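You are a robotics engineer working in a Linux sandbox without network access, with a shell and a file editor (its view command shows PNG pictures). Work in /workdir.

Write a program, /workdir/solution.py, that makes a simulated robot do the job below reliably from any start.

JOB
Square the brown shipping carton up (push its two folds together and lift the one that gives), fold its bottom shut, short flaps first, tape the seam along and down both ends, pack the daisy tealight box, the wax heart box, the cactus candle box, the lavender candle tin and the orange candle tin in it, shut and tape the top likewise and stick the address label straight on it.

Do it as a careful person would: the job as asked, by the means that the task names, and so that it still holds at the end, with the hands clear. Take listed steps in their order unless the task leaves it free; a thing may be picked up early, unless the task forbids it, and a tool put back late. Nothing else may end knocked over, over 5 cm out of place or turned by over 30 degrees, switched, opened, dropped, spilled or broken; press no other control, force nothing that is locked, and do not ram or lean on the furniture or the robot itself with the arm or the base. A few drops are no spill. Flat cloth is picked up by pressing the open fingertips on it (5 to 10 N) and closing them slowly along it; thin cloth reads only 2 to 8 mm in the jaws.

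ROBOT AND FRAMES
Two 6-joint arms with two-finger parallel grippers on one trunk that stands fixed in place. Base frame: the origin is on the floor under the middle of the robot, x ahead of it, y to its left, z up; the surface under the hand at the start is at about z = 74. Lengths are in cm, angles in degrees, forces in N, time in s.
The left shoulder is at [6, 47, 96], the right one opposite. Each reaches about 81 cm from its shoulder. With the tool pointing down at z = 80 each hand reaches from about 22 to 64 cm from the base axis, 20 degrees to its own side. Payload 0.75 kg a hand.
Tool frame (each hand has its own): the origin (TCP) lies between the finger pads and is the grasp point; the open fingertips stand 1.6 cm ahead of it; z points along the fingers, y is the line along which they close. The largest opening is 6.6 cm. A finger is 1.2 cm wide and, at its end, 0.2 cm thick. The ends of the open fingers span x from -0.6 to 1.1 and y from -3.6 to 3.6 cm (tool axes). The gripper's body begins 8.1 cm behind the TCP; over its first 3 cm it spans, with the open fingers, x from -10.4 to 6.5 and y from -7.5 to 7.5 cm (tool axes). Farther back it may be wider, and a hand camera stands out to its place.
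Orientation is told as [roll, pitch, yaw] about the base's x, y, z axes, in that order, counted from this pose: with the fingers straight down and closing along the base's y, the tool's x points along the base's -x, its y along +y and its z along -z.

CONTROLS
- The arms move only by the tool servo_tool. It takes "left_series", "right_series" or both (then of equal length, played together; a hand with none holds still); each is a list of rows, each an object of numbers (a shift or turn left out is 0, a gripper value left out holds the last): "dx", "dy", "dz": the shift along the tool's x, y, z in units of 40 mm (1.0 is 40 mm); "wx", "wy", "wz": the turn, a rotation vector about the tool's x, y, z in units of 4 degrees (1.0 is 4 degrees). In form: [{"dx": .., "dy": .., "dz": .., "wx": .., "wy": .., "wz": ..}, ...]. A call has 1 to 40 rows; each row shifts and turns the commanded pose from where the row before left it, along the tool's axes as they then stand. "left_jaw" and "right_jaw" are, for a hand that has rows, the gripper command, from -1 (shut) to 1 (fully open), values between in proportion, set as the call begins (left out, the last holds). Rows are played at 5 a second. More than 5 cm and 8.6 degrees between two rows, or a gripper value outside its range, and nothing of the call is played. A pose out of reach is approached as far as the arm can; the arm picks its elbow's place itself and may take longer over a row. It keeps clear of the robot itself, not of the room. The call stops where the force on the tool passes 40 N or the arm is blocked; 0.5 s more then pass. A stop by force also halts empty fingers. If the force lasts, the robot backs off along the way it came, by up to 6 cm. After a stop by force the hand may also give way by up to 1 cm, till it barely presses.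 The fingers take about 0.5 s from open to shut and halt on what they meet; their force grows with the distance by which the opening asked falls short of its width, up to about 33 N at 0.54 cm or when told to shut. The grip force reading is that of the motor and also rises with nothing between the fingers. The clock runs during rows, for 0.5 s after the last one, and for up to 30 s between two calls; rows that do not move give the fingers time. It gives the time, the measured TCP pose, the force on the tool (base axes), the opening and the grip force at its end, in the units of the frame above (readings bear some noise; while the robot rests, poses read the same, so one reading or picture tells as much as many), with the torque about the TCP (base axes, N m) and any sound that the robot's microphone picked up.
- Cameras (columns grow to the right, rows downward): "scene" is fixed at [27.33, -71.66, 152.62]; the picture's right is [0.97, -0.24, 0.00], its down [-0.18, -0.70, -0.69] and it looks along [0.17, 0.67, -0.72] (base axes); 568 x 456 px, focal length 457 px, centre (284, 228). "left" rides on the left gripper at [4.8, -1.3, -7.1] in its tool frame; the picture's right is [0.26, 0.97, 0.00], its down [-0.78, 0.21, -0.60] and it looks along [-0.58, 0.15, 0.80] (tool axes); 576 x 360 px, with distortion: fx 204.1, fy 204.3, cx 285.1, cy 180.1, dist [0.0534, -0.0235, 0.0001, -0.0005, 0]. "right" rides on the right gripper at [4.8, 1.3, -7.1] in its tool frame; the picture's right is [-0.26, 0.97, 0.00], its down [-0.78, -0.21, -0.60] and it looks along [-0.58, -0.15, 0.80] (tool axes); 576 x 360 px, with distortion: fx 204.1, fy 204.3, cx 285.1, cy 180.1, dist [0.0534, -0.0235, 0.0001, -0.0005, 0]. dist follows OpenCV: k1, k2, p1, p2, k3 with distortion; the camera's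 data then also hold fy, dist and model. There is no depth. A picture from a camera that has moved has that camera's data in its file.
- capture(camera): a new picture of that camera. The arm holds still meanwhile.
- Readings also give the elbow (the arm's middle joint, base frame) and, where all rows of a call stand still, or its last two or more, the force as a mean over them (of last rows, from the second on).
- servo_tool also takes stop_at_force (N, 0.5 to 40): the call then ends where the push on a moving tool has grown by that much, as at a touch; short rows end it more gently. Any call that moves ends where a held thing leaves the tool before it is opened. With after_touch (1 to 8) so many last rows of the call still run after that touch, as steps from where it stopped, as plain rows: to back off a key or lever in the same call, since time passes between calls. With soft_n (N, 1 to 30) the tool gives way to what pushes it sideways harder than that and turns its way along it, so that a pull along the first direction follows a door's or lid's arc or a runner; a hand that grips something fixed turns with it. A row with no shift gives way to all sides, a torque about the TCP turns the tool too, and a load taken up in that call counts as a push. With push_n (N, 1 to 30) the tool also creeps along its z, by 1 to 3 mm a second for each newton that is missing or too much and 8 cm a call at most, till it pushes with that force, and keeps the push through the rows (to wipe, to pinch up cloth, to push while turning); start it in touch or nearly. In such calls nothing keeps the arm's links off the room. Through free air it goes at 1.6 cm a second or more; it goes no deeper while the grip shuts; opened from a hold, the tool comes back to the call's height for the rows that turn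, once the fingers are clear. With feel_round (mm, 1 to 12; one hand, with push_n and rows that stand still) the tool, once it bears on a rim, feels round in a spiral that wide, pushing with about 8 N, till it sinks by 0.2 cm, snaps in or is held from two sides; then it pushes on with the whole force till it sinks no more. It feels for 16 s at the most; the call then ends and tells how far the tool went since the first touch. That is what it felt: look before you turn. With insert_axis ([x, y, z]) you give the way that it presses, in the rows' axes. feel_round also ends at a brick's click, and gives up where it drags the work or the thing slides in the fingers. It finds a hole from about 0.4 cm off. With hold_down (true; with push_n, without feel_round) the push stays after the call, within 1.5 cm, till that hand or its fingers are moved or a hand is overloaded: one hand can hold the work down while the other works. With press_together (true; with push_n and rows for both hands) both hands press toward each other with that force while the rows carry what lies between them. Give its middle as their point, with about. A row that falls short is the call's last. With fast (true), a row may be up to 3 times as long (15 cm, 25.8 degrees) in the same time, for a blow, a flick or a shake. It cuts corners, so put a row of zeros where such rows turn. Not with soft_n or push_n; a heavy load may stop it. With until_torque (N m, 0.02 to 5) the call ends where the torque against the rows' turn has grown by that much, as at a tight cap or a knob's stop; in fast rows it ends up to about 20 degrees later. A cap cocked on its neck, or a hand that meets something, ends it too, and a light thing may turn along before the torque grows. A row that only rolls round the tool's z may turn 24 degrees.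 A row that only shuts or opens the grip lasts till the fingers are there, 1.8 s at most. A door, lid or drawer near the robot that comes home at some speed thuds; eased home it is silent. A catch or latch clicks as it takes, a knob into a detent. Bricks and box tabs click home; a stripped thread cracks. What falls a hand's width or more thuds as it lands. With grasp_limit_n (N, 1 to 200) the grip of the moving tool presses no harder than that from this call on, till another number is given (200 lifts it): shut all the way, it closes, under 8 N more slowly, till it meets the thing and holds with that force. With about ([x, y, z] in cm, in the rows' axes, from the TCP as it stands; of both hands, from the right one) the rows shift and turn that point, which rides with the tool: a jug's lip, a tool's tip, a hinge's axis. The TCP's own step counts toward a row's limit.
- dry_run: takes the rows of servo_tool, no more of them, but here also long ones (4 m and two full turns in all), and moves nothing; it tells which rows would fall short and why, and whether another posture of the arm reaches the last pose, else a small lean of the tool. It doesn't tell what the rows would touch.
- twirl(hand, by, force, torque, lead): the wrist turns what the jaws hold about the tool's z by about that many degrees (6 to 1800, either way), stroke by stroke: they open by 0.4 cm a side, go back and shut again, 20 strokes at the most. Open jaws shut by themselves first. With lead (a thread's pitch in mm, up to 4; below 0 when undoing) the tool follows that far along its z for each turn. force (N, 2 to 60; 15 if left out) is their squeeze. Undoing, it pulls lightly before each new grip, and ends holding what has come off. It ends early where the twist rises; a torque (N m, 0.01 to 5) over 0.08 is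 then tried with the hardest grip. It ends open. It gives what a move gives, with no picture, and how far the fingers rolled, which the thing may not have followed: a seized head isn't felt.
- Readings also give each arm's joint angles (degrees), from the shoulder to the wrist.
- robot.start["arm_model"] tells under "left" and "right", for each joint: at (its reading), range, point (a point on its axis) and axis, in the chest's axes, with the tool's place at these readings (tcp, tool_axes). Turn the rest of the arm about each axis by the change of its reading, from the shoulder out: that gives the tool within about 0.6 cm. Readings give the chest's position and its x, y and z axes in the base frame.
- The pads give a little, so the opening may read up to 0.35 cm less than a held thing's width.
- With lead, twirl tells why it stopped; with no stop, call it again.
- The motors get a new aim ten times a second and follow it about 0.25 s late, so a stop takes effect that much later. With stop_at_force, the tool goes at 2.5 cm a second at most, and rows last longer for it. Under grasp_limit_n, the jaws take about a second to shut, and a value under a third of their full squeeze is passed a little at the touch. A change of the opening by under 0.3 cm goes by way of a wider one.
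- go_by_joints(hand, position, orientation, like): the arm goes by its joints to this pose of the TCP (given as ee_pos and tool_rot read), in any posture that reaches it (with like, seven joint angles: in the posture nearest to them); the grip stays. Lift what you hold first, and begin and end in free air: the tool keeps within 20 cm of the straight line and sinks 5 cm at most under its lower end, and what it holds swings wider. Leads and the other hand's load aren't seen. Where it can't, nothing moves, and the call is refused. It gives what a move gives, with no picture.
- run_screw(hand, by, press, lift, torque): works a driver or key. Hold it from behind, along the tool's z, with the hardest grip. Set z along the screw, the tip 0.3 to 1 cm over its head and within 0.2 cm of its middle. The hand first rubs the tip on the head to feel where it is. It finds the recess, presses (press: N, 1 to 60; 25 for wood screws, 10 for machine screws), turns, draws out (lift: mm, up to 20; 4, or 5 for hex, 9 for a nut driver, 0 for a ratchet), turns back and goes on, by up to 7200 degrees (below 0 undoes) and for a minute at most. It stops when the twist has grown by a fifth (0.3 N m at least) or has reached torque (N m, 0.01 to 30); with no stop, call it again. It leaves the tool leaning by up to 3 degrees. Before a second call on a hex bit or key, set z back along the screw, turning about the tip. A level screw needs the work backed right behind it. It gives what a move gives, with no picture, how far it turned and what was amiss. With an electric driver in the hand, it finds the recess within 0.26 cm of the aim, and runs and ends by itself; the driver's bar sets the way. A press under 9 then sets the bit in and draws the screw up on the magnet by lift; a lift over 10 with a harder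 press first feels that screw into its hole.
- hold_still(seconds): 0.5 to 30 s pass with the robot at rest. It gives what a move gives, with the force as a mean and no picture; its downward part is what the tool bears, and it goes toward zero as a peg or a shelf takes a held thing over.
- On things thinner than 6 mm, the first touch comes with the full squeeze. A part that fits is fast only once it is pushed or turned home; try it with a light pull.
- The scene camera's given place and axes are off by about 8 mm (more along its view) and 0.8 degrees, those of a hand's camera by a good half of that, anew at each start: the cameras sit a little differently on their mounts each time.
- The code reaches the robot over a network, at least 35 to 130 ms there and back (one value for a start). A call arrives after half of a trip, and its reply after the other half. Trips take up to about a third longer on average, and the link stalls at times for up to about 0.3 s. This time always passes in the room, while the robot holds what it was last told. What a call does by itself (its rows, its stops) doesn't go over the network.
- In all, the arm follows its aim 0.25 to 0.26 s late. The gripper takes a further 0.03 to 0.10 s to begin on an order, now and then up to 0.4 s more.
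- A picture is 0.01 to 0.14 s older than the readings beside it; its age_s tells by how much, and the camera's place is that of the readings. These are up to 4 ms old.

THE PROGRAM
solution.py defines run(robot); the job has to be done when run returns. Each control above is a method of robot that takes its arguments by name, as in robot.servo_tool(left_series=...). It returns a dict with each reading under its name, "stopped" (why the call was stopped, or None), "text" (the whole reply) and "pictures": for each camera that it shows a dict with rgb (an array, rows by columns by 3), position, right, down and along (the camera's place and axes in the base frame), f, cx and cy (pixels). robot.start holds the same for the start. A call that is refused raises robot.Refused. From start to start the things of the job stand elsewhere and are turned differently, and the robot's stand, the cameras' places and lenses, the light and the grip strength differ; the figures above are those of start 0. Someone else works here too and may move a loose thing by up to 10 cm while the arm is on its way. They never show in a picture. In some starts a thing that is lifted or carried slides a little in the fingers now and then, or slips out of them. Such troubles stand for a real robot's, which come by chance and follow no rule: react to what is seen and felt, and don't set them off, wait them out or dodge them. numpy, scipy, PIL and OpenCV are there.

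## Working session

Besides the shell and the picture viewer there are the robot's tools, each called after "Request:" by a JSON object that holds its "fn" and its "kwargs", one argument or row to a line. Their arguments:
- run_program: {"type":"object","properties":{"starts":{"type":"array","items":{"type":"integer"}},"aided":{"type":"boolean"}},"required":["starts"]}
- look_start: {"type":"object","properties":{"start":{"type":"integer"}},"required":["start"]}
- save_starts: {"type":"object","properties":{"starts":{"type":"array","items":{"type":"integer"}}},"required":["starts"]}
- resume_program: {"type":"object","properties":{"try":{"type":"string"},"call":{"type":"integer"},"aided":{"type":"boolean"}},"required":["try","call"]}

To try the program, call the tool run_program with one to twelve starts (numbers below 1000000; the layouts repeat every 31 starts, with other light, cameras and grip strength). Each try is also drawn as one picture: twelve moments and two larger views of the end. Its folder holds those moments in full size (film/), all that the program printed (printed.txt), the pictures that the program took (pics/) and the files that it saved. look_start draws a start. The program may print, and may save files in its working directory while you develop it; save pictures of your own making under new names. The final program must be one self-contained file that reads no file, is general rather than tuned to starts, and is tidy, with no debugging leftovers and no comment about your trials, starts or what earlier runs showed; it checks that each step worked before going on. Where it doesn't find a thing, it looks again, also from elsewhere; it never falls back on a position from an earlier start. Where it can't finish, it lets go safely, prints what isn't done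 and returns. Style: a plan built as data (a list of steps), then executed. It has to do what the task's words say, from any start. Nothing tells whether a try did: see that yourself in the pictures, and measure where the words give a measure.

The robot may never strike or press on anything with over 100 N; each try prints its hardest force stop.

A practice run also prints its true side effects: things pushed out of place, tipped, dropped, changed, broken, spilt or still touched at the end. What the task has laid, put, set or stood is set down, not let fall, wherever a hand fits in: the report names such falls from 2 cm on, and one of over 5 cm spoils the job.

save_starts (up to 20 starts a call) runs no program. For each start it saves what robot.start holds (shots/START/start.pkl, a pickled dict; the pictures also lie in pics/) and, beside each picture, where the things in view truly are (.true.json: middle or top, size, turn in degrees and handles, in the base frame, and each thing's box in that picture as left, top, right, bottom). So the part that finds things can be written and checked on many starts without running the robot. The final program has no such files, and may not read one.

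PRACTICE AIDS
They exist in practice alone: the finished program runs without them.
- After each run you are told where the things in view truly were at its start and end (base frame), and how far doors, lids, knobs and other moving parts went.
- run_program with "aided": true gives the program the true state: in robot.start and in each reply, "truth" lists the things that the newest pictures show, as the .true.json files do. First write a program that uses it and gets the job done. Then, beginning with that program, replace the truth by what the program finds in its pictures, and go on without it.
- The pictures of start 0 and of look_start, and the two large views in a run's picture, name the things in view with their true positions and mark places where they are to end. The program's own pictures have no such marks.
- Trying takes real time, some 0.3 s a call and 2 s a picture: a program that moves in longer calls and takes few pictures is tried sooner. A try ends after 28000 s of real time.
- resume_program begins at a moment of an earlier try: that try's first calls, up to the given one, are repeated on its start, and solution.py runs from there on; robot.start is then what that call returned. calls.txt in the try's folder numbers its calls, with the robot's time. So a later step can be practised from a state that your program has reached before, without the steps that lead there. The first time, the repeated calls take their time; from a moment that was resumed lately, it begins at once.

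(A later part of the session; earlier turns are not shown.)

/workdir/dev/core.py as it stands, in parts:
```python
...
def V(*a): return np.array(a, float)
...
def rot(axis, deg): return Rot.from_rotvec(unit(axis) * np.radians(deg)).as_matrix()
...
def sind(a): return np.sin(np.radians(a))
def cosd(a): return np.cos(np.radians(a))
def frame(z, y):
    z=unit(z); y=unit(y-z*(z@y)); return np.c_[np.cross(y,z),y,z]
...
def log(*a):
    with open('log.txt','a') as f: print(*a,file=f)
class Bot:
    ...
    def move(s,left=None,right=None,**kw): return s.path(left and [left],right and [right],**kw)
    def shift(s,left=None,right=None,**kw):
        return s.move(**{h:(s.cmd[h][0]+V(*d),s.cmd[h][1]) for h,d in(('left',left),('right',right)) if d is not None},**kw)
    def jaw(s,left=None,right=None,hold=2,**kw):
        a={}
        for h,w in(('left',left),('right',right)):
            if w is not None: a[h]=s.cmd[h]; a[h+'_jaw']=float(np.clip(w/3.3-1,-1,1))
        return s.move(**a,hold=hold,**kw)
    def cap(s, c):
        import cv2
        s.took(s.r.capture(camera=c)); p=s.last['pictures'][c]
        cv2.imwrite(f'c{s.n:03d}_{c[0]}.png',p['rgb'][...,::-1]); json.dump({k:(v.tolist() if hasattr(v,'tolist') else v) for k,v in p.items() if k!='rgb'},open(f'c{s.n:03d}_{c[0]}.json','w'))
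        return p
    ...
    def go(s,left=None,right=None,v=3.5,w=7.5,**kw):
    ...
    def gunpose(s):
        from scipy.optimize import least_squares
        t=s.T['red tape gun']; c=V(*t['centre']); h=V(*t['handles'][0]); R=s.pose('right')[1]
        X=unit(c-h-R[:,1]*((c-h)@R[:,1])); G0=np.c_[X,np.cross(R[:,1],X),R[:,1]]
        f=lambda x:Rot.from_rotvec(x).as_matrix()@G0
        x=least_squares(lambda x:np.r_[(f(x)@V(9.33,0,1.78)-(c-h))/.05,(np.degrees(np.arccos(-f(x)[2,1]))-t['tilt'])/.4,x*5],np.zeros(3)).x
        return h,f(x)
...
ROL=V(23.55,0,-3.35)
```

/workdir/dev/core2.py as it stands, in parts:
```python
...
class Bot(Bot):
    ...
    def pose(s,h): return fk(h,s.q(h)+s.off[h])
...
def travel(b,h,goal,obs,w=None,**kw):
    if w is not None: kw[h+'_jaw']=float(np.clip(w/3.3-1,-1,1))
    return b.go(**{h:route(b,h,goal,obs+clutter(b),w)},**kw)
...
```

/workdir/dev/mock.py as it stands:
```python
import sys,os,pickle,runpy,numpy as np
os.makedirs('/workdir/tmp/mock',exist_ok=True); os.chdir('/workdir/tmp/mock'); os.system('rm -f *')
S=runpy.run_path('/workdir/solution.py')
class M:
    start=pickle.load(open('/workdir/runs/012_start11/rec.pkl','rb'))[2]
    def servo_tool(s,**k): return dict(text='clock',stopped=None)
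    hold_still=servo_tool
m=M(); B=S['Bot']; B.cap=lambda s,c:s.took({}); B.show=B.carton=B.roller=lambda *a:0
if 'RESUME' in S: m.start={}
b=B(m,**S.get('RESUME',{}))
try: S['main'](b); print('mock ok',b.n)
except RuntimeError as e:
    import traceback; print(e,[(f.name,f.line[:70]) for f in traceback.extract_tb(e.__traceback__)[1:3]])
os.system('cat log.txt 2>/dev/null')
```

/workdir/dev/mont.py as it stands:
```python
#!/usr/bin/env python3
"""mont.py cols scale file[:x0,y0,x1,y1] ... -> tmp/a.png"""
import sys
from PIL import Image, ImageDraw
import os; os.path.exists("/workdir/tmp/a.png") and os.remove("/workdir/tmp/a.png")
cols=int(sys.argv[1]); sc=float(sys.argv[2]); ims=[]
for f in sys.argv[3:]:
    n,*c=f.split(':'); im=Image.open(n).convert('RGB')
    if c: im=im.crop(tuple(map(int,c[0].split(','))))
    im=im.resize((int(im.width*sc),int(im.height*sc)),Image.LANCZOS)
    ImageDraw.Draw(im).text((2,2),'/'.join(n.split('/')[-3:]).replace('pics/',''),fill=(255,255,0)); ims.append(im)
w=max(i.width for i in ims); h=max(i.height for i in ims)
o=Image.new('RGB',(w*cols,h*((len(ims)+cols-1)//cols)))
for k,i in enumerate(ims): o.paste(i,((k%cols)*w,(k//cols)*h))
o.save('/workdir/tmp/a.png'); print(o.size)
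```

View /workdir/tmp/a.png

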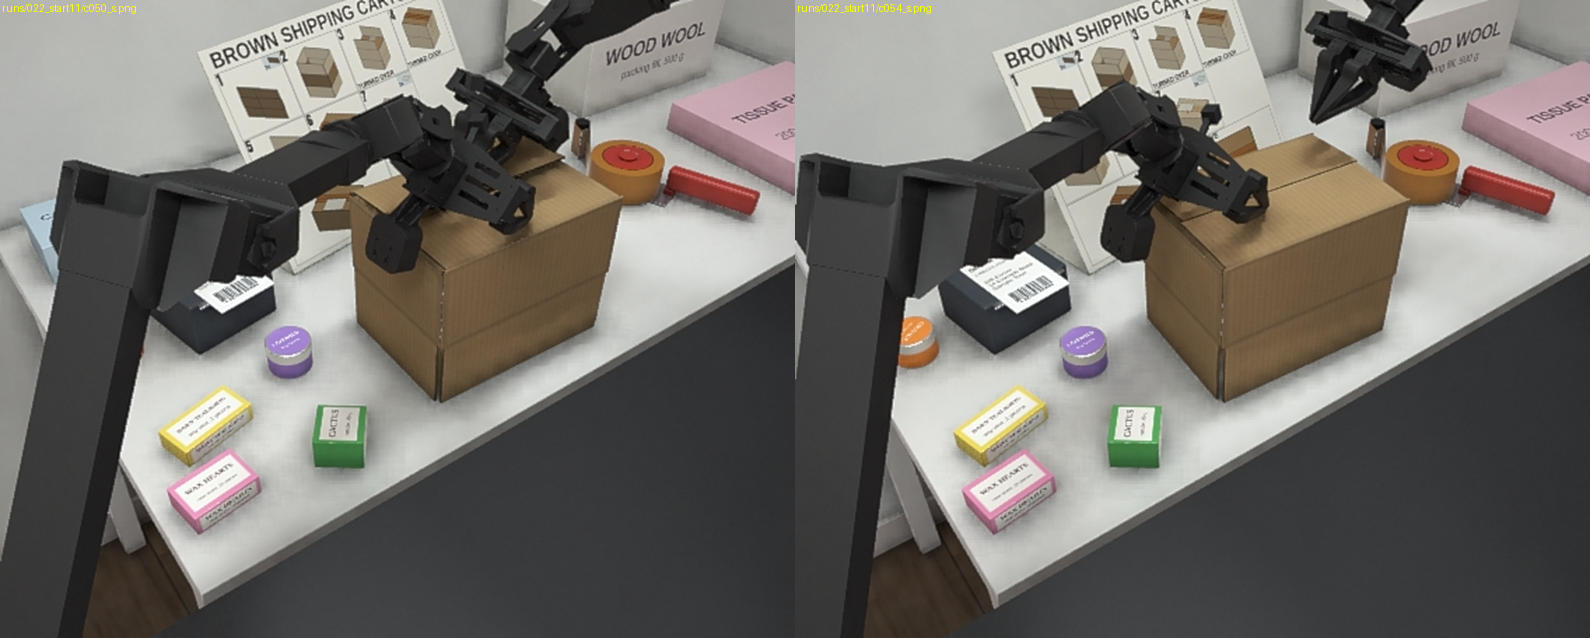

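```bash
cd /workdir; cat dev/e2.py; ls runs/00[6-9]_start11; dev/lg runs/009_start11 | tail -40
```

```text
def run(robot):
    b=Bot(robot); t=b.T['carton']; u=-V(cosd(t['yaw']),sind(t['yaw']),0); v=np.cross(u,UP); c=V(*t['centre'][:2],74)
    b.move(right=(V(40,-55,98),rpy(0,0,0)),left=(V(30,25,100),rpy(0,0,-60))); b.cap('right'); g=b.T['red tape gun']
    X=V(cosd(g['yaw']),sind(g['yaw']),0); G=np.c_[X,-UP,np.cross(X,-UP)]; H=V(*g['handles'][0])
    beta=20; Rg=frame(V(sind(beta),cosd(beta),0),V(0,0,1)); pg=V(3.5,0.,0)
    p,R=H+G@pg,G@Rg
    b.go(right=(p+8*UP,R)); b.move(right=(p-.4*UP,R),v=2)
    b.jaw(right=0); b.roller('grip')
    for k in range(4):
        b.shift(right=UP*5+X*1.,v=1); b.roller('lift')
    def grasp():
        h,G=b.gunpose(); p,R=b.pose('right'); return G.T@(p-h),G.T@R
    pg,Rg=grasp()
    def at(r,th):
        X=-u*cosd(th)-UP*sind(th); G=np.c_[X,v,np.cross(X,v)]; return r+G@(pg-ROL),G@Rg
    r0=c-u*20+UP*2.5; TH=80
    b.go(right=at(r0+UP*8,TH),v=2,w=5); b.show('up',['right']); b.cap('scene'); b.roller(); pg,Rg=grasp(); log(r0)
    RL=lambda a: frame(-UP*cosd(a)-u*sind(a), v)
    b.go(left=tip(c+8*u+UP*8,RL(30))); b.move(left=tip(c+8*u-UP*.2,RL(30)),v=2)
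    b.move(right=at(r0+UP*2,TH),v=2); b.roller('dn')
    for z in (1,0,-.5,-1):
        b.move(right=at(r0+UP*z,TH),v=.5); b.roller('dn')
    b.show()
    for s in (1,2,3,4,6,8,12):
        b.move(right=at(r0+UP*z+u*s,TH),v=.5); b.roller(f'roll {s}')
    b.cap('scene'); b.cap('left'); b.carton(); b.show()
    for s in (2,4,6):
        b.move(right=at(r0+UP*(z+s)+u*(12+s/2),TH),v=.5); b.roller('rise')
    b.cap('scene'); b.cap('left'); b.carton()
runs/006_start11:
c007_s.json
c007_s.png
c008_l.json
c008_l.png
c009_r.json
c009_r.png
calls.txt
cmds.pkl
film
film.png
log.txt
pics
printed.txt
rec.pkl
solution.py

runs/007_start11:
c007_s.json
c007_s.png
c008_l.json
c008_l.png
c009_r.json
c009_r.png
c014_s.json
c014_s.png
c016_s.json
c016_s.png
c020_s.json
c020_s.png
c024_s.json
c024_s.png
c028_s.json
c028_s.png
c029_l.json
c029_l.png
c030_r.json
c030_r.png
c032_s.json
c032_s.png
c035_s.json
c035_s.png
calls.txt
cmds.pkl
film
film.png
log.txt
pics
printed.txt
rec.pkl
solution.py

runs/008_start11:
c002_r.json
c002_r.png
c007_r.json
c007_r.png
c009_s.json
c009_s.png
c012_s.json
c012_s.png
c015_l.json
c015_l.png
c026_s.json
c026_s.png
c027_l.json
c027_l.png
c031_s.json
c031_s.png
c032_l.json
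c032_l.png
c033_r.json
c033_r.png
calls.txt
cmds.pkl
film
film.png
log.txt
pics
printed.txt
rec.pkl
solution.py

runs/009_start11:
c002_r.json
c002_r.png
c012_s.json
c012_s.png
c027_s.json
c027_s.png
c028_l.json
c028_l.png
c032_s.json
c032_s.png
c033_l.json
c033_l.png
calls.txt
cmds.pkl
film
film.png
log.txt
pics
printed.txt
rec.pkl
solution.py
#5 grip roller [ 62.85 -55.99 76.9 ] axis [-0. 0. -1.] X [ 0.97 0.24 -0. ] inhand [-17.98 -6.16 6.5 ] h [ 3.77 -1.11 -1.69] F=[-2.6, 1.5, 6.0] M=[0.01, -0.17, 0.05] w=2.22
#6 lift roller [ 62.75 -56.07 76.84] axis [-0.16 0.02 -0.99] X [ 0.97 0.21 -0.15] inhand [-17.43 -6.66 8.55] h [ 3.16 -0.88 -1.89] F=[0.2, -0.4, -11.5] M=[-0.27, 0.03, -0.11] w=2.18
#7 lift roller [ 63.31 -55.35 78.26] axis [-0.32 -0.02 -0.95] X [ 0.92 0.22 -0.32] inhand [-16.15 -6.24 11.62] h [ 2.34 -0.77 -2.31] F=[0.1, 0.0, -12.0] M=[-0.27, 0.16, -0.06] w=2.17
#8 lift roller [ 64.42 -55.02 83.2 ] axis [-0.33 0.01 -0.95] X [ 0.92 0.22 -0.32] inhand [-16.31 -6.03 11.6 ] h [ 2.25 -0.57 -2.24] F=[1.7, -1.0, -11.7] M=[-0.24, 0.15, -0.05] w=2.17
#9 lift roller [ 65.5 -54.49 88.2 ] axis [-0.33 0. -0.95] X [ 0.92 0.23 -0.32] inhand [-16.48 -5.66 11.56] h [ 2.16 -0.47 -2.27] F=[0.8, -1.4, -10.6] M=[-0.24, 0.11, -0.04] w=2.17
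#11 up r t=25.9 tip=[ 45.83 -31.85 103.34] err=[ 0.11 -0.08 -1.09] aerr=[ 0.6 1.8 -1.2] F=[7.1, 5.7, -4.0] M=[0.05, 0.14, -0.28] w=2.17 q=[ 35 -12 122 -54 36 -126]
#12 roller [ 44.08 -30.75 83.43] axis [0.99 0.16 0.03] X [ 0.06 -0.12 -0.99] inhand [-15.88 -6.02 12.2 ] h [ 1.67 -0.19 -2.76] F=[7.1, 5.7, -4.0] M=[0.05, 0.14, -0.28] w=2.17
[ 43.79 -31.39 76.5 ]
#15 dn roller [ 43.1 -31. 78.82] axis [ 0.99 0.11 -0.02] X [-0. -0.14 -0.99] inhand [-16.48 -6.12 11.84] h [ 1.41 -0.2 -2.67] F=[0.7, -0.5, 0.9] M=[0.29, 0.01, 0.13] w=2.17
#16 dn roller [ 43.11 -31.21 77.72] axis [ 1. 0.08 -0.02] X [-0. -0.15 -0.99] inhand [-16.53 -6.01 11.97] h [ 1.35 -0.19 -2.6 ] F=[-0.2, 0.6, 1.1] M=[0.02, 0.07, -0.24] w=2.17
#17 dn roller [ 43.11 -31.21 76.62] axis [ 1. 0.08 -0.02] X [-0. -0.15 -0.99] inhand [-16.6 -6.03 11.98] h [ 1.31 -0.22 -2.55] F=[-0.4, 0.1, 0.5] M=[0.03, 0.07, -0.24] w=2.17
#18 dn roller [ 43.6 -30.95 76.51] axis [ 1. 0.03 -0. ] X [ 0. -0.14 -0.99] inhand [-16.43 -6.16 12. ] h [ 1.35 -0.15 -2.63] F=[-0.3, 0.5, 5.7] M=[0.01, 0.12, -0.22] w=2.17
#19 dn roller [ 43.71 -31.17 76.42] axis [ 1. 0.03 -0. ] X [ 0. -0.16 -0.99] inhand [-16.72 -5.95 11.89] h [ 1.29 -0.22 -2.55] F=[-0.5, 0.2, 9.1] M=[0.01, 0.18, -0.24] w=2.17
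#19 l t=35.9 tip=[41.35 -3.7 75.25] err=[ 0.47 -0.13 1.43] aerr=[-0.9 -0.4 0.5] F=[-5.6, 8.7, 12.6] M=[0.09, 0.5, -0.24] w=6.6 q=[ 50 51 72 30 34 -56]
#19 r t=35.9 tip=[ 46.21 -31.72 96.77] err=[ 0.12 -0.05 1.35] aerr=[ 1.4 -1.5 -0.5] F=[-0.5, 0.2, 9.1] M=[0.01, 0.18, -0.24] w=2.17 q=[ 37 -4 128 -71 35 -102]
#20 roll 1 roller [ 43.52 -30.38 76.42] axis [ 1. 0.06 -0. ] X [ 0.01 -0.16 -0.99] inhand [-16.75 -6.21 11.81] h [ 1.23 -0.18 -2.55] F=[-3.3, -6.2, 7.9] M=[-0.02, -0.19, 0.3] w=2.17
#21 roll 2 roller [ 43.42 -29.38 76.42] axis [ 1. 0.06 -0. ] X [ 0.01 -0.16 -0.99] inhand [-16.75 -6.25 11.78] h [ 1.23 -0.2 -2.56] F=[-3.5, -7.1, 8.7] M=[-0.1, -0.05, 0.27] w=2.17
#22 roll 3 roller [ 43.34 -28.5 76.42] axis [ 1. 0.09 -0. ] X [ 0.01 -0.16 -0.99] inhand [-16.77 -6.26 11.78] h [ 1.21 -0.2 -2.57] F=[-3.9, -6.9, 7.7] M=[-0.13, -0.01, 0.26] w=2.17
#23 roll 4 roller [ 43.23 -27.62 76.42] axis [ 1. 0.06 -0. ] X [ 0.01 -0.17 -0.99] inhand [-16.8 -6.03 11.87] h [ 1.21 -0.19 -2.52] F=[-3.9, -7.3, 8.1] M=[-0.08, -0.13, 0.24] w=2.17
#24 roll 6 roller [ 42.75 -25.65 76.42] axis [ 0.99 0.11 -0.02] X [ 0. -0.17 -0.99] inhand [-17.04 -6.11 11.55] h [ 1.21 -0.24 -2.54] F=[-4.1, -7.0, 7.9] M=[-0.04, -0.1, 0.25] w=2.17
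#25 roll 8 roller [ 42.55 -23.75 76.42] axis [ 0.99 0.11 -0.02] X [ 0. -0.17 -0.99] inhand [-17.04 -6.14 11.58] h [ 1.21 -0.27 -2.51] F=[-3.0, -7.7, 7.7] M=[-0.09, -0.14, 0.22] w=2.17
#26 roll 12 roller [ 42.13 -19.73 76.42] axis [ 1. 0.08 -0.02] X [-0. -0.17 -0.99] inhand [-17.07 -6.07 11.6 ] h [ 1.19 -0.26 -2.5 ] F=[-4.5, -7.9, 7.5] M=[-0.05, 0.0, 0.21] w=2.17
#28 t=45.5 carton [41.9, -11.9, 74.2] yaw -84.0 tilt 0 | lW [41.6, -8.5, 74.8] 2.0 | lB 0 fB 0 lT 0 fT 0 bT 0
#28 l t=45.5 tip=[41.37 -3.77 75.23] err=[ 0.49 -0.2 1.41] aerr=[-0.9 -0.5 0.5] F=[-4.5, 9.5, 13.6] M=[0.04, 0.44, -0.18] w=6.6 q=[ 50 51 72 30 34 -56]
#28 r t=45.5 tip=[ 45.06 -20.03 96.91] err=[ 0.22 -0.3 1.48] aerr=[ 0.7 -1.6 0.2] F=[-4.5, -7.9, 7.5] M=[-0.05, 0.0, 0.21] w=2.17 q=[ 53 8 111 -65 49 -100]
#29 rise roller [ 40.9 -18.73 76.95] axis [ 1. 0.08 -0.05] X [-0.04 -0.17 -0.99] inhand [-17.09 -6. 11.58] h [ 1.22 -0.26 -2.47] F=[-4.4, -8.9, -4.5] M=[0.26, -0.09, 0.2] w=2.17
#30 rise roller [ 40.8 -17.63 78.75] axis [ 1. 0.08 -0.05] X [-0.04 -0.17 -0.99] inhand [-16.9 -6.18 11.61] h [ 1.31 -0.29 -2.51] F=[-2.9, -7.4, -6.0] M=[0.28, -0.13, 0.19] w=2.17
#31 rise roller [ 40.7 -16.63 80.65] axis [ 1. 0.08 -0.05] X [-0.04 -0.17 -0.99] inhand [-16.86 -6.22 11.6 ] h [ 1.32 -0.28 -2.54] F=[-3.7, -6.9, -7.1] M=[0.27, -0.12, 0.21] w=2.17
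#33 t=50.6 carton [42.0, -12.0, 74.2] yaw -85.0 tilt 0 | lW [41.6, -8.5, 74.8] 2.0 | lB 0 fB 0 bB 0 lT 0 fT 0
```

```bash
cd /workdir && dev/mont.py 2 1.5 runs/009_start11/c002_r.png runs/009_start11/c028_l.png runs/009_start11/c027_s.png runs/009_start11/c032_s.png
```

```text
(1728, 1368)
```

View /workdir/tmp/a.png

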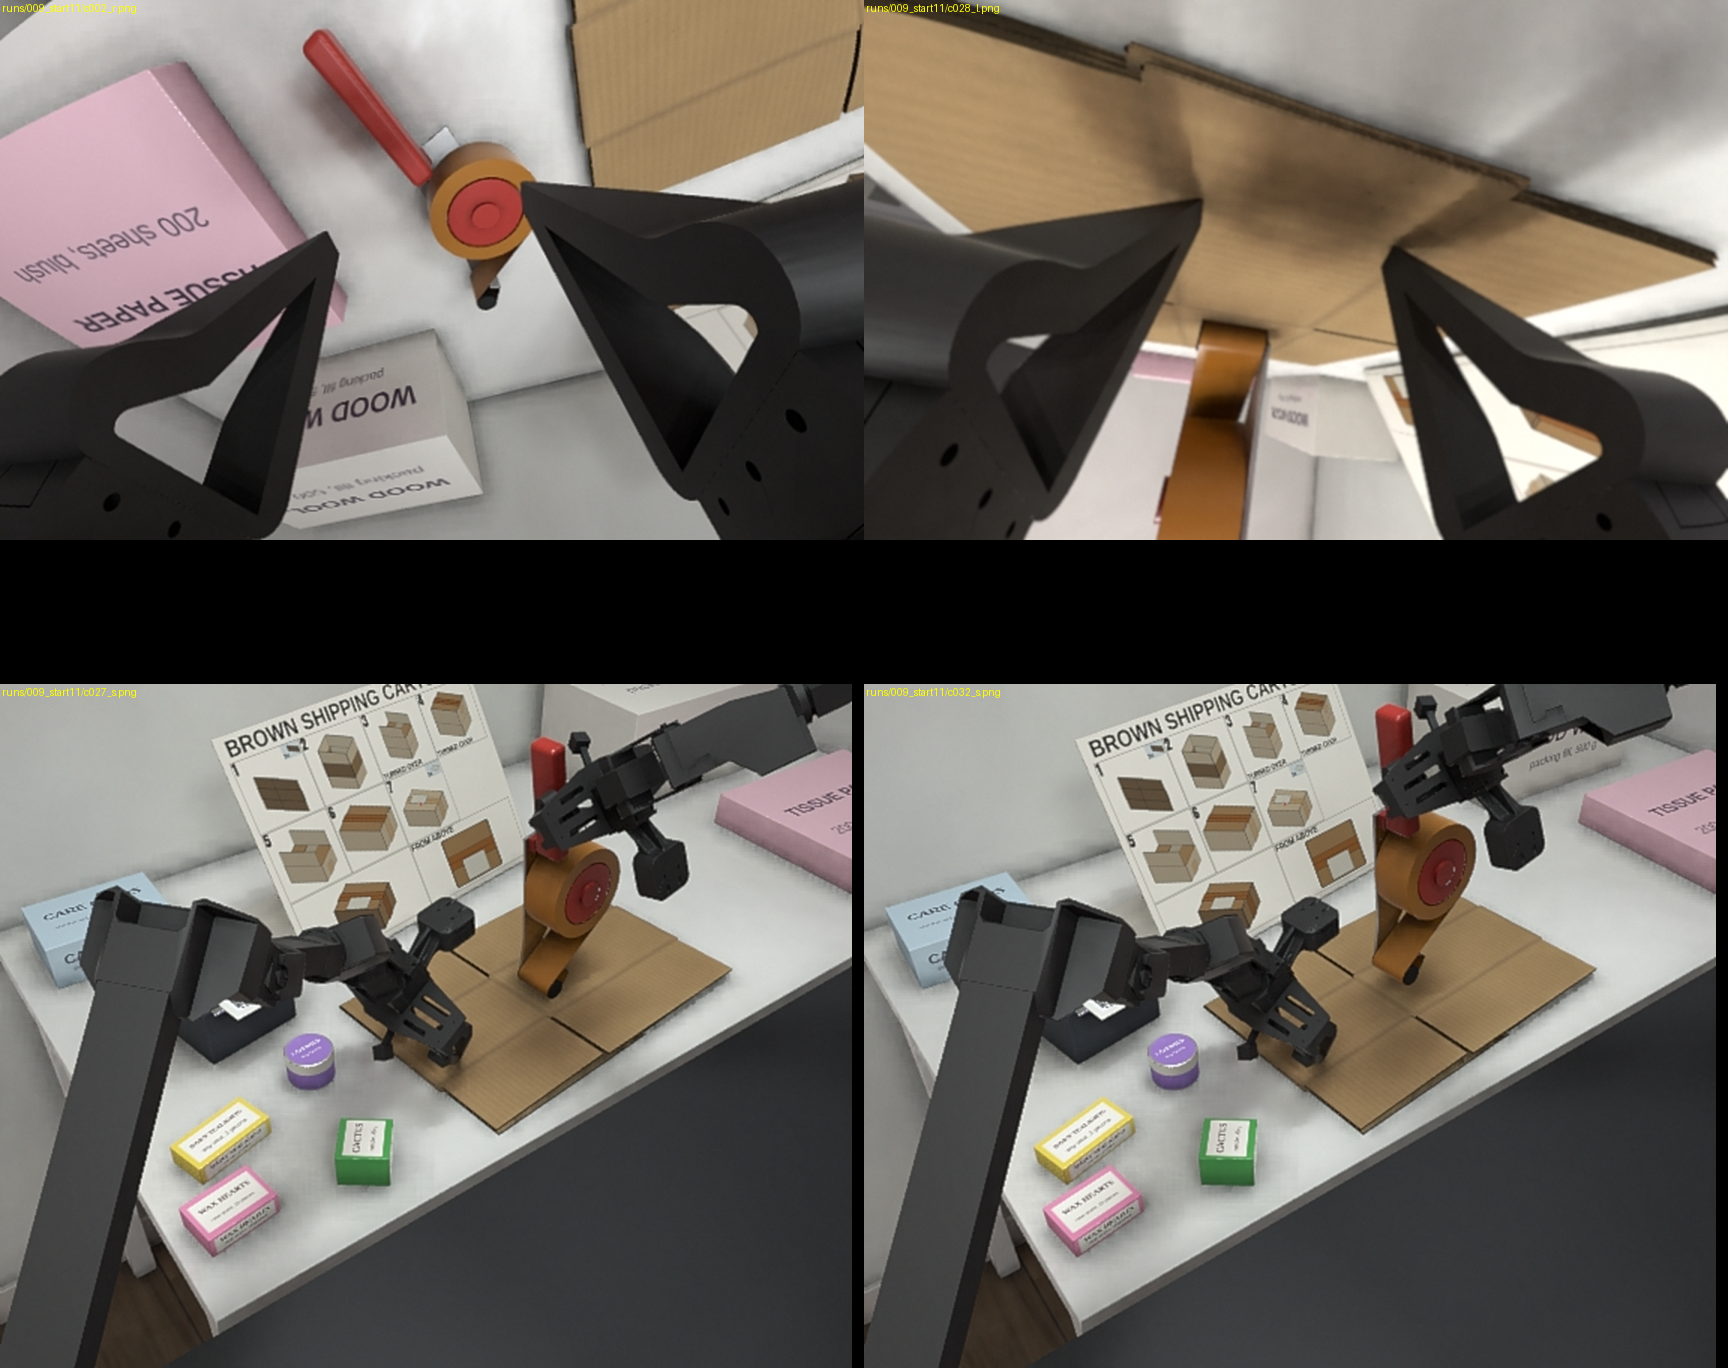

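```bash
cd /workdir && cat >> dev/core2.py <<'E'
def box(b,s=1):
    t=b.T['carton']; u=-V(cosd(t['yaw']),sind(t['yaw']),0); v=np.cross(u,UP); return V(*t['centre'])+s*8.675*v,u,v
def ingrip(b):
    h,G=b.gunpose(); p,R=b.pose('right'); return G.T@(p-h),G.T@R
def gunat(g,r,d,lean):
    X=-d*sind(lean)-UP*cosd(lean); Y=np.cross(d,UP); G=np.c_[X,Y,np.cross(X,Y)]; return r+G@(g[0]-ROL),G@g[1]
def rol(b,tag=''):
    if getattr(b,'mock',0): return
    c,u,v=box(b); F=np.c_[u,v,UP]; h,G=b.gunpose(); r=h+G@ROL; t=b.T['carton']
    log(f"#{b.n} {tag} rol {(F.T@(r-c)).round(2)} ax {F.T@G[:,1]} X {F.T@G[:,0]} F={np.round(b.last['right_force']).astype(int)} box {c.round(1)} {t['yaw']} {t['tilt']}",[round(b.T[k+' bottom flap']['now']) for k in('front','back')],[k for k in b.T if 'tape' in k and 'gun' not in k])
E
cat > dev/e10.py <<'E'
RESUME=dict(start=11,n0=54,cmds='022_start11')
def main(b):
    c,u,v=box(b); F=np.c_[u,v,UP]; obs=[(c-UP*4,F,V(12.3,8.8,9.6))]
    g=b.T['red tape gun']; X=V(cosd(g['yaw']),sind(g['yaw']),0); G=np.c_[X,-UP,np.cross(X,-UP)]; H=V(*g['handles'][0])
    beta=20; Rg=frame(V(sind(beta),cosd(beta),0),V(0,0,1)); pg=V(4.5,0.8,0); p,R=H+G@pg,G@Rg
    travel(b,'right',(p+9*UP,R),obs,6.6); b.move(right=(p,R),v=1.5); b.cap('scene')
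    b.jaw(right=0); b.shift(right=UP*20+X*4,v=1.5); b.cap('scene')
    gr=(pg,rot((0,0,1),17)@Rg) if hasattr(b,'mock') else ingrip(b); log(gr)
    at=lambda x,z,l=0:gunat(gr,c+u*x+UP*z,u,l)
    b.go(right=at(-22,4,-8),v=2,w=5); b.cap('scene'); rol(b)
    if not hasattr(b,'mock'): gr=ingrip(b); log(gr)
    b.shift(left=-UP*.4)
    for x in (-15,-14,-13.5,-13,-12.5):
        b.move(right=at(x,-1,-8),v=.6); rol(b,x)
    b.cap('scene')
    for z in (0,1,3,5):
        b.move(right=at(x,z,-8),v=.5); rol(b,z)
    b.cap('scene'); b.cap('left')
E
sed -i 's/^try: S/b.mock=1\ntry: S/' dev/mock.py; dev/mk e10.py
```

```text
(array([4.5, 0.8, 0. ]), array([[-1.  ,  0.  ,  0.05],
       [ 0.05,  0.  ,  1.  ],
       [ 0.  ,  1.  ,  0.  ]]))
mock ok 75
```

Request:
{"fn": "resume_program", "kwargs": {
  "try": "022_start11",
  "call": 54,
  "aided": true
}}

```text
start 11: the program ran to its end; ended at 139 s after 22 calls; force stops 0; side effects: parcel back bottom is still touched; parcel front bottom is still touched; parcel gun is still touched; picture: runs/023_start11/film.png
truly, at the start (base frame, cm): brown shipping carton middle [41.7, -11.5, 74.2], turned -84.0 degrees; daisy tealight box middle [42.2, 21.9, 75.2], turned -75.0 degrees; brown shipping carton inside top [37.3, -11.9, 82.8], turned -84.0 degrees; wax heart box middle [33.7, 25.1, 75.3], turned -82.0 degrees; cactus candle box middle [31.8, 11.5, 76.0], turned -38.0 degrees; lavender candle tin middle [46.2, 9.4, 75.9], turned -85.0 degrees; orange candle tin middle [59.5, 24.9, 75.9], turned 122.0 degrees; address label middle [57.1, 12.1, 81.5], turned -80.0 degrees; brown shipping carton left bottom flap middle [32.4, -8.9, 74.9], turned to 0.0 degrees (shut 90.0, open 0.0); brown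 shipping carton front bottom flap middle [32.4, -12.4, 74.2], turned to 0.0 degrees (shut 90.0, open 0.0); brown shipping carton left wall middle [41.4, -8.0, 74.9], turned to 2.0 degrees (shut 90.0, open 0.0); brown shipping carton back bottom flap middle [34.0, -29.3, 75.2], turned to 0.0 degrees (shut 90.0, open 0.0); brown shipping carton left top flap middle [50.3, -7.1, 74.9], turned to 0.0 degrees (shut 90.0, open 0.0); label feeder middle [59.7, 12.6, 77.7], turned -80.0 degrees; brown shipping carton front top flap middle [51.1, -10.6, 74.2], turned to 0.0 degrees (shut 90.0, open 0.0); brown shipping carton back wall middle [43.4, -28.4, 75.2], turned to 178.0 degrees (shut 90.0, open 0.0)
truly, at the end (base frame, cm): brown shipping carton middle [31.1, -11.7, 87.6], turned -94.0 degrees; daisy tealight box middle [42.2, 21.9, 75.2], turned -75.0 degrees; brown shipping carton inside top [39.7, -12.3, 92.1], turned -94.0 degrees; wax heart box middle [33.7, 25.1, 75.3], turned -82.0 degrees; cactus candle box middle [31.8, 11.5, 76.0], turned -38.0 degrees; lavender candle tin middle [46.2, 9.4, 75.9], turned -85.0 degrees; orange candle tin middle [59.5, 24.9, 75.9], turned 122.0 degrees; address label middle [57.1, 12.1, 81.5], turned -80.0 degrees; brown shipping carton left bottom flap middle [40.2, -4.6, 92.3], turned to 89.7 degrees (shut 90.0, open 0.0); brown shipping carton back bottom flap middle [44.1, -12.9, 92.8], turned to 88.8 degrees (shut 90.0, open 0.0); brown shipping carton front bottom flap middle [35.4, -12.0, 92.7], turned to 89.5 degrees (shut 90.0, open 0.0); red tape gun middle [38.4, -32.4, 105.5], turned 89.0 degrees; brown shipping carton left wall middle [40.5, -0.3, 87.6], turned to 88.8 degrees (shut 90.0, open 0.0); brown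 shipping carton back wall middle [48.4, -13.2, 87.6], turned to 91.2 degrees (shut 90.0, open 0.0); brown shipping carton right bottom flap middle [39.3, -20.3, 92.3], turned to 89.7 degrees (shut 90.0, open 0.0); brown shipping carton left top flap middle [40.5, -0.3, 78.6], turned to -0.0 degrees (shut 90.0, open 0.0)
truly, parts that move: brown shipping carton left bottom flap turns from 90 (shut) to 0 (open) degrees: 0 at the start, 0 to 90 on the way, 89.7 at the end; brown shipping carton front bottom flap turns from 90 (shut) to 0 (open) degrees: 0 at the start, -0.9 to 90.3 on the way, 89.5 at the end; brown shipping carton left wall turns from 90 (shut) to 0 (open) degrees: 2 at the start, 2 to 90.7 on the way, 88.8 at the end; brown shipping carton back bottom flap turns from 90 (shut) to 0 (open) degrees: 0 at the start, 0 to 90 on the way, 88.8 at the end; brown shipping carton left top flap turns from 90 (shut) to 0 (open) degrees: 0 at the start, 0 to 0 on the way, -0 at the end; brown shipping carton front top flap turns from 90 (shut) to 0 (open) degrees: 0 at the start, 0 to 6 on the way, 2 at the end; brown shipping carton back wall turns from 90 (shut) to 0 (open) degrees: 178 at the start, 89.3 to 178 on the way, 91.2 at the end; brown shipping carton right bottom flap turns from 90 (shut) to 0 (open) degrees: 81.8 at the start, 81.7 to 90 on the way, 89.7 at the end
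```

```bash
cd /workdir && dev/lg; dev/mont.py 3 1.1 $(dev/last)/c0*.png
```

```text
(array([4.18, 0.7 , 0.11]), array([[-0.84, 0.01, 0.54],
 [ 0.54, -0.04, 0.84],
 [ 0.03, 1. , 0.03]]))
#63 rol [-22.63 -1.67 2.39] ax [0.01 1. 0. ] X [ 0.15 -0. -0.99] F=[ 8 3 -1] box [ 39.8 -12.3 87.6] -94.0 90 [88, 87] []
(array([ 2.92, 2.36, -0.5 ]), array([[-0.84, 0.01, 0.55],
 [ 0.55, -0.05, 0.84],
 [ 0.03, 1. , 0.04]]))
#65 -15 rol [-15.23 -0.08 -1.52] ax [-0.03 1. -0.02] X [ 0.14 -0.01 -0.99] F=[-6 -6 -7] box [ 39.8 -12.3 87.6] -94.0 90 [89, 89] []
#66 -14 rol [-14.36 -0.16 -1.59] ax [-0.02 1. -0.02] X [ 0.13 -0.01 -0.99] F=[-5 -7 -7] box [ 39.8 -12.3 87.6] -94.0 90 [89, 89] []
#67 -13.5 rol [-13.94 0.58 -1.71] ax [-0.13 0.99 -0.02] X [ 0.13 -0. -0.99] F=[-6 -6 -6] box [ 39.8 -12.3 87.6] -94.0 90 [89, 89] []
#68 -13 rol [-13.45 -0.13 -1.59] ax [-0.02 1. -0.02] X [ 0.13 -0.01 -0.99] F=[-3 -7 -6] box [ 39.8 -12.3 87.6] -94.0 90 [89, 89] []
#69 -12.5 rol [-13.6 0.49 -1.84] ax [-0.1 0.99 -0.02] X [ 0.11 -0.01 -0.99] F=[ -6 -10 -6] box [ 39.8 -12.3 87.6] -94.0 90 [89, 89] []
#71 0 rol [-13.45 -0.21 -0.72] ax [ 0. 1. -0.02] X [ 0.11 -0.02 -0.99] F=[ 1 0 -9] box [ 39.8 -12.3 87.6] -94.0 90 [89, 89] []
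#72 1 rol [-13.43 -0.21 0.29] ax [ 0. 1. -0.02] X [ 0.11 -0.02 -0.99] F=[ 3 -1 -11] box [ 39.8 -12.3 87.6] -94.0 90 [89, 89] []
#73 3 rol [-13.58 -0.37 2.23] ax [ 0.01 1. -0.02] X [ 0.1 -0.02 -0.99] F=[ 1 0 -10] box [ 39.8 -12.3 87.6] -94.0 90 [89, 89] []
#74 5 rol [-13.66 1.01 4.21] ax [-0.15 0.99 -0. ] X [ 0.1 0.01 -0.99] F=[ 3 -1 -11] box [ 39.8 -12.3 87.6] -94.0 90 [89, 89] []
(1899, 1002)
```

View /workdir/tmp/a.png

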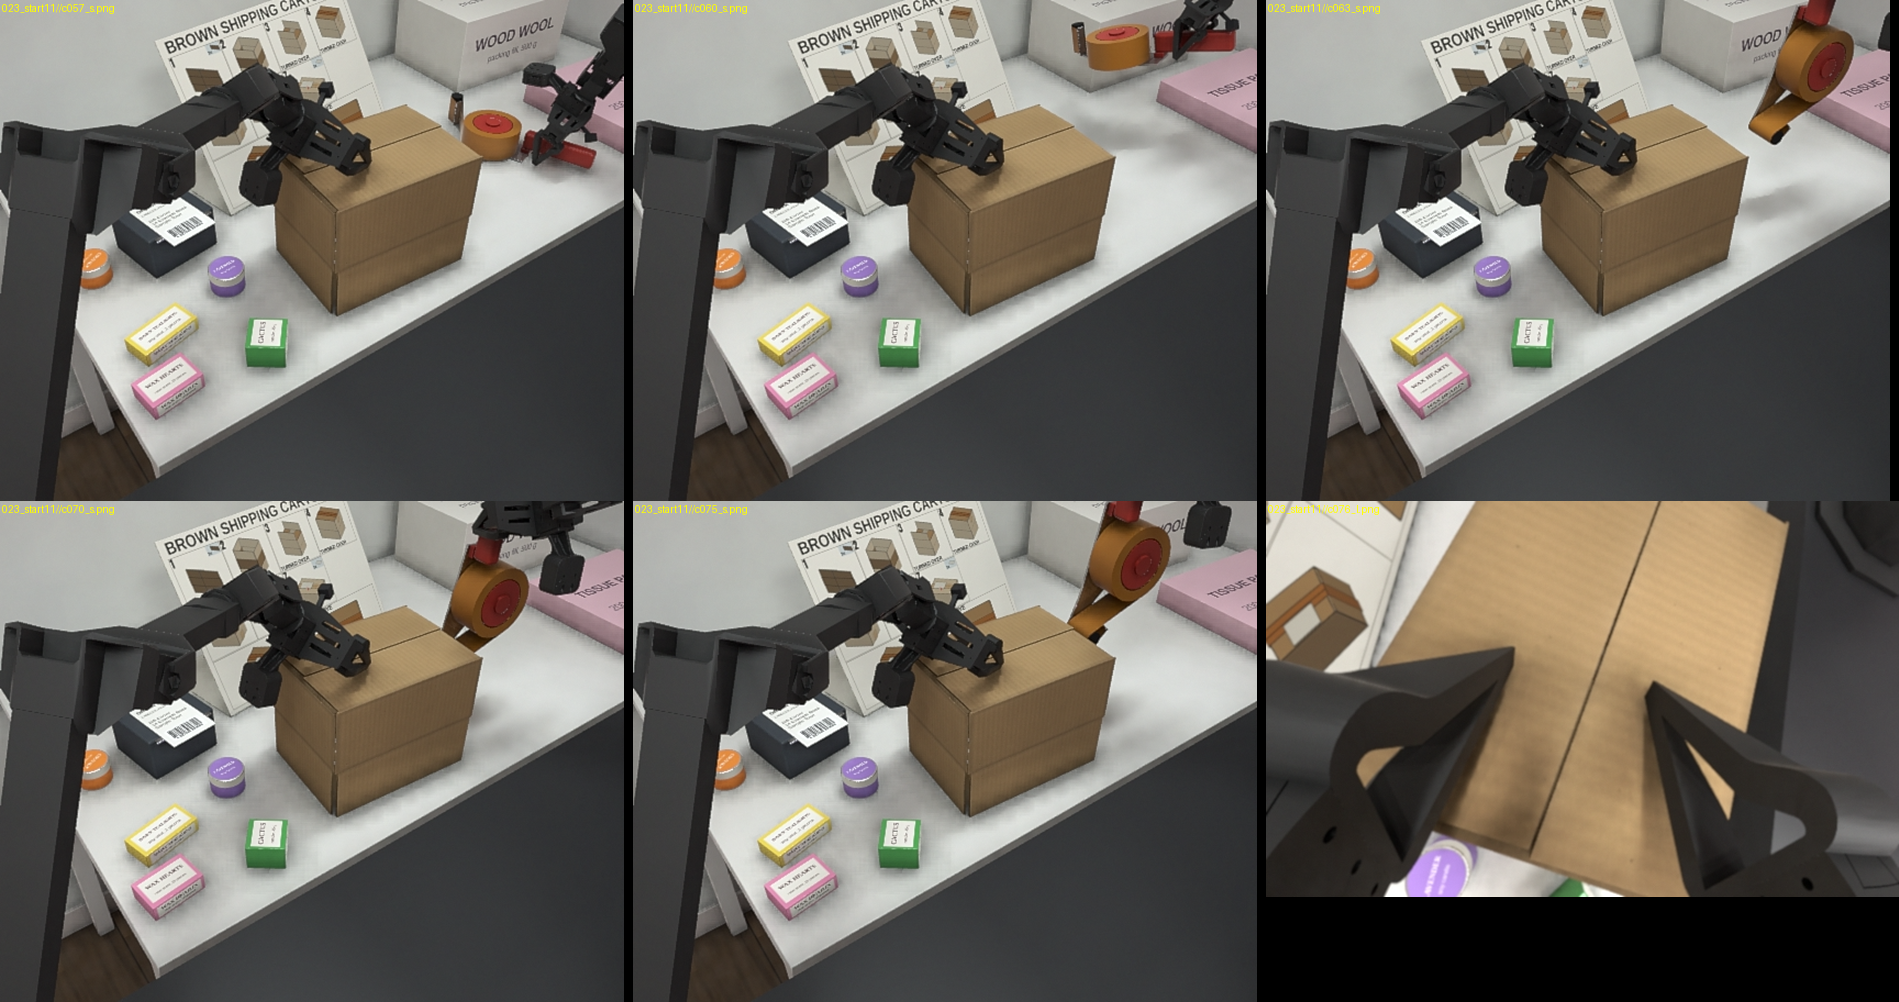

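```bash
cd /workdir && sed -i 's/,x\*5\],np.zeros(3))/,x*5,(f(x)[:,2]-R[:,1])*40],np.zeros(3))/' dev/core.py
cat > dev/e10.py <<'E'
RESUME=dict(start=11,n0=76,cmds='023_start11')
def main(b):
    c,u,v=box(b); gr=(V(2.92,2.36,-.5),frame(V(.55,.84,.04),V(.01,-.05,1)))
    at=lambda x,z,l=0:gunat(gr,c+u*x+UP*z,u,l)
    b.cap('right'); b.cap('scene')
    for x,z,l in ((-12.5,6,-5),(-12,6.3,0),(-11,6.3,0),(-9,6.3,0),(-6,6.3,0)):
        b.move(right=at(x,z,l),v=.4,w=2); rol(b,z)
    b.cap('scene'); b.cap('left'); b.cap('right')
E
dev/mk e10.py
```

```text
mock ok 86
```

Request:
{"fn": "resume_program", "kwargs": {
  "try": "023_start11",
  "call": 76,
  "aided": true
}}

```text
start 11: the program ran to its end; ended at 148 s after 10 calls; force stops 0; side effects: parcel back bottom is still touched; parcel front bottom is still touched; parcel gun is still touched; picture: runs/024_start11/film.png
truly, at the start (base frame, cm): brown shipping carton middle [41.7, -11.5, 74.2], turned -84.0 degrees; daisy tealight box middle [42.2, 21.9, 75.2], turned -75.0 degrees; brown shipping carton inside top [37.3, -11.9, 82.8], turned -84.0 degrees; wax heart box middle [33.7, 25.1, 75.3], turned -82.0 degrees; cactus candle box middle [31.8, 11.5, 76.0], turned -38.0 degrees; lavender candle tin middle [46.2, 9.4, 75.9], turned -85.0 degrees; orange candle tin middle [59.5, 24.9, 75.9], turned 122.0 degrees; address label middle [57.1, 12.1, 81.5], turned -80.0 degrees; brown shipping carton left bottom flap middle [32.4, -8.9, 74.9], turned to 0.0 degrees (shut 90.0, open 0.0); brown shipping carton front bottom flap middle [32.4, -12.4, 74.2], turned to 0.0 degrees (shut 90.0, open 0.0); brown shipping carton left wall middle [41.4, -8.0, 74.9], turned to 2.0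 degrees (shut 90.0, open 0.0); brown shipping carton back bottom flap middle [34.0, -29.3, 75.2], turned to 0.0 degrees (shut 90.0, open 0.0); brown shipping carton left top flap middle [50.3, -7.1, 74.9], turned to 0.0 degrees (shut 90.0, open 0.0); label feeder middle [59.7, 12.6, 77.7], turned -80.0 degrees; brown shipping carton front top flap middle [51.1, -10.6, 74.2], turned to 0.0 degrees (shut 90.0, open 0.0); brown shipping carton back wall middle [43.4, -28.4, 75.2], turned to 178.0 degrees (shut 90.0, open 0.0)
truly, at the end (base frame, cm): brown shipping carton middle [31.0, -11.6, 87.6], turned -94.0 degrees; daisy tealight box middle [42.2, 21.9, 75.2], turned -75.0 degrees; brown shipping carton inside top [39.6, -12.1, 92.1], turned -94.0 degrees; wax heart box middle [33.7, 25.1, 75.3], turned -82.0 degrees; cactus candle box middle [31.8, 11.5, 76.0], turned -38.0 degrees; lavender candle tin middle [46.2, 9.4, 75.9], turned -85.0 degrees; orange candle tin middle [59.5, 24.9, 75.9], turned 122.0 degrees; address label middle [57.1, 12.1, 81.5], turned -80.0 degrees; brown shipping carton left bottom flap middle [40.2, -4.2, 92.3], turned to 89.7 degrees (shut 90.0, open 0.0); brown shipping carton back bottom flap middle [44.0, -12.3, 92.7], turned to 89.8 degrees (shut 90.0, open 0.0); brown shipping carton front bottom flap middle [35.3, -11.9, 92.7], turned to 90.0 degrees (shut 90.0, open 0.0); red tape gun middle [39.4, -26.1, 108.5], turned -96.0 degrees; brown shipping carton left wall middle [40.5, 0.1, 87.6], turned to 90.3 degrees (shut 90.0, open 0.0); brown shipping carton back wall middle [48.3, -12.6, 87.6], turned to 89.7 degrees (shut 90.0, open 0.0); brown shipping carton right bottom flap middle [39.1, -19.9, 92.3], turned to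 89.7 degrees (shut 90.0, open 0.0); brown shipping carton left top flap middle [40.5, 0.1, 78.6], turned to -0.0 degrees (shut 90.0, open 0.0)
truly, parts that move: brown shipping carton left bottom flap turns from 90 (shut) to 0 (open) degrees: 0 at the start, 0 to 89.7 on the way, 89.7 at the end; brown shipping carton front bottom flap turns from 90 (shut) to 0 (open) degrees: 0 at the start, 0 to 90 on the way, 90 at the end; brown shipping carton left wall turns from 90 (shut) to 0 (open) degrees: 2 at the start, 2 to 90.3 on the way, 90.3 at the end; brown shipping carton back bottom flap turns from 90 (shut) to 0 (open) degrees: 0 at the start, 0 to 89.8 on the way, 89.8 at the end; brown shipping carton left top flap turns from 90 (shut) to 0 (open) degrees: 0 at the start, 0 to 0 on the way, -0 at the end; brown shipping carton front top flap turns from 90 (shut) to 0 (open) degrees: 0 at the start, 0 to 0 on the way, 0 at the end; brown shipping carton back wall turns from 90 (shut) to 0 (open) degrees: 178 at the start, 89.7 to 178 on the way, 89.7 at the end; brown shipping carton right bottom flap turns from 90 (shut) to 0 (open) degrees: 89.6 at the start, 89.6 to 89.7 on the way, 89.7 at the end
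```

```bash
cd /workdir && dev/lg; dev/mont.py 3 1.1 $(dev/last)/c0*.png
```

```text
#79 6 rol [-13.32 0.49 5.3 ] ax [-0.05 1. 0. ] X [ 0.06 0.01 -1. ] F=[-5 -8 -8] box [ 39.8 -12.3 87.6] -94.0 90 [90, 89] []
#80 6.3 rol [-13.11 0.41 5.55] ax [-0.04 1. 0. ] X [-0.04 0. -1. ] F=[-5 -8 -7] box [ 39.8 -12.3 87.6] -94.0 90 [90, 89] []
 TEXT 81 ['heard: rip']
#81 6.3 rol [-13.04 0.41 5.67] ax [-0.03 1. 0. ] X [-0.08 0. -1. ] F=[ -4 -10 -6] box [ 39.8 -12.3 87.6] -94.0 90 [90, 89] []
#82 6.3 rol [-12.77 0.49 5.71] ax [-0.04 1. 0. ] X [-0.14 -0. -0.99] F=[ -4 -12 -5] box [ 39.8 -12.3 87.6] -94.0 90 [90, 89] []
#83 6.3 rol [-12.31 0.53 5.83] ax [ 0.01 1. -0.01] X [-0.24 -0.01 -0.97] F=[ -3 -13 -4] box [ 39.7 -12.2 87.6] -94.0 90 [90, 90] []
(1899, 1002)
```

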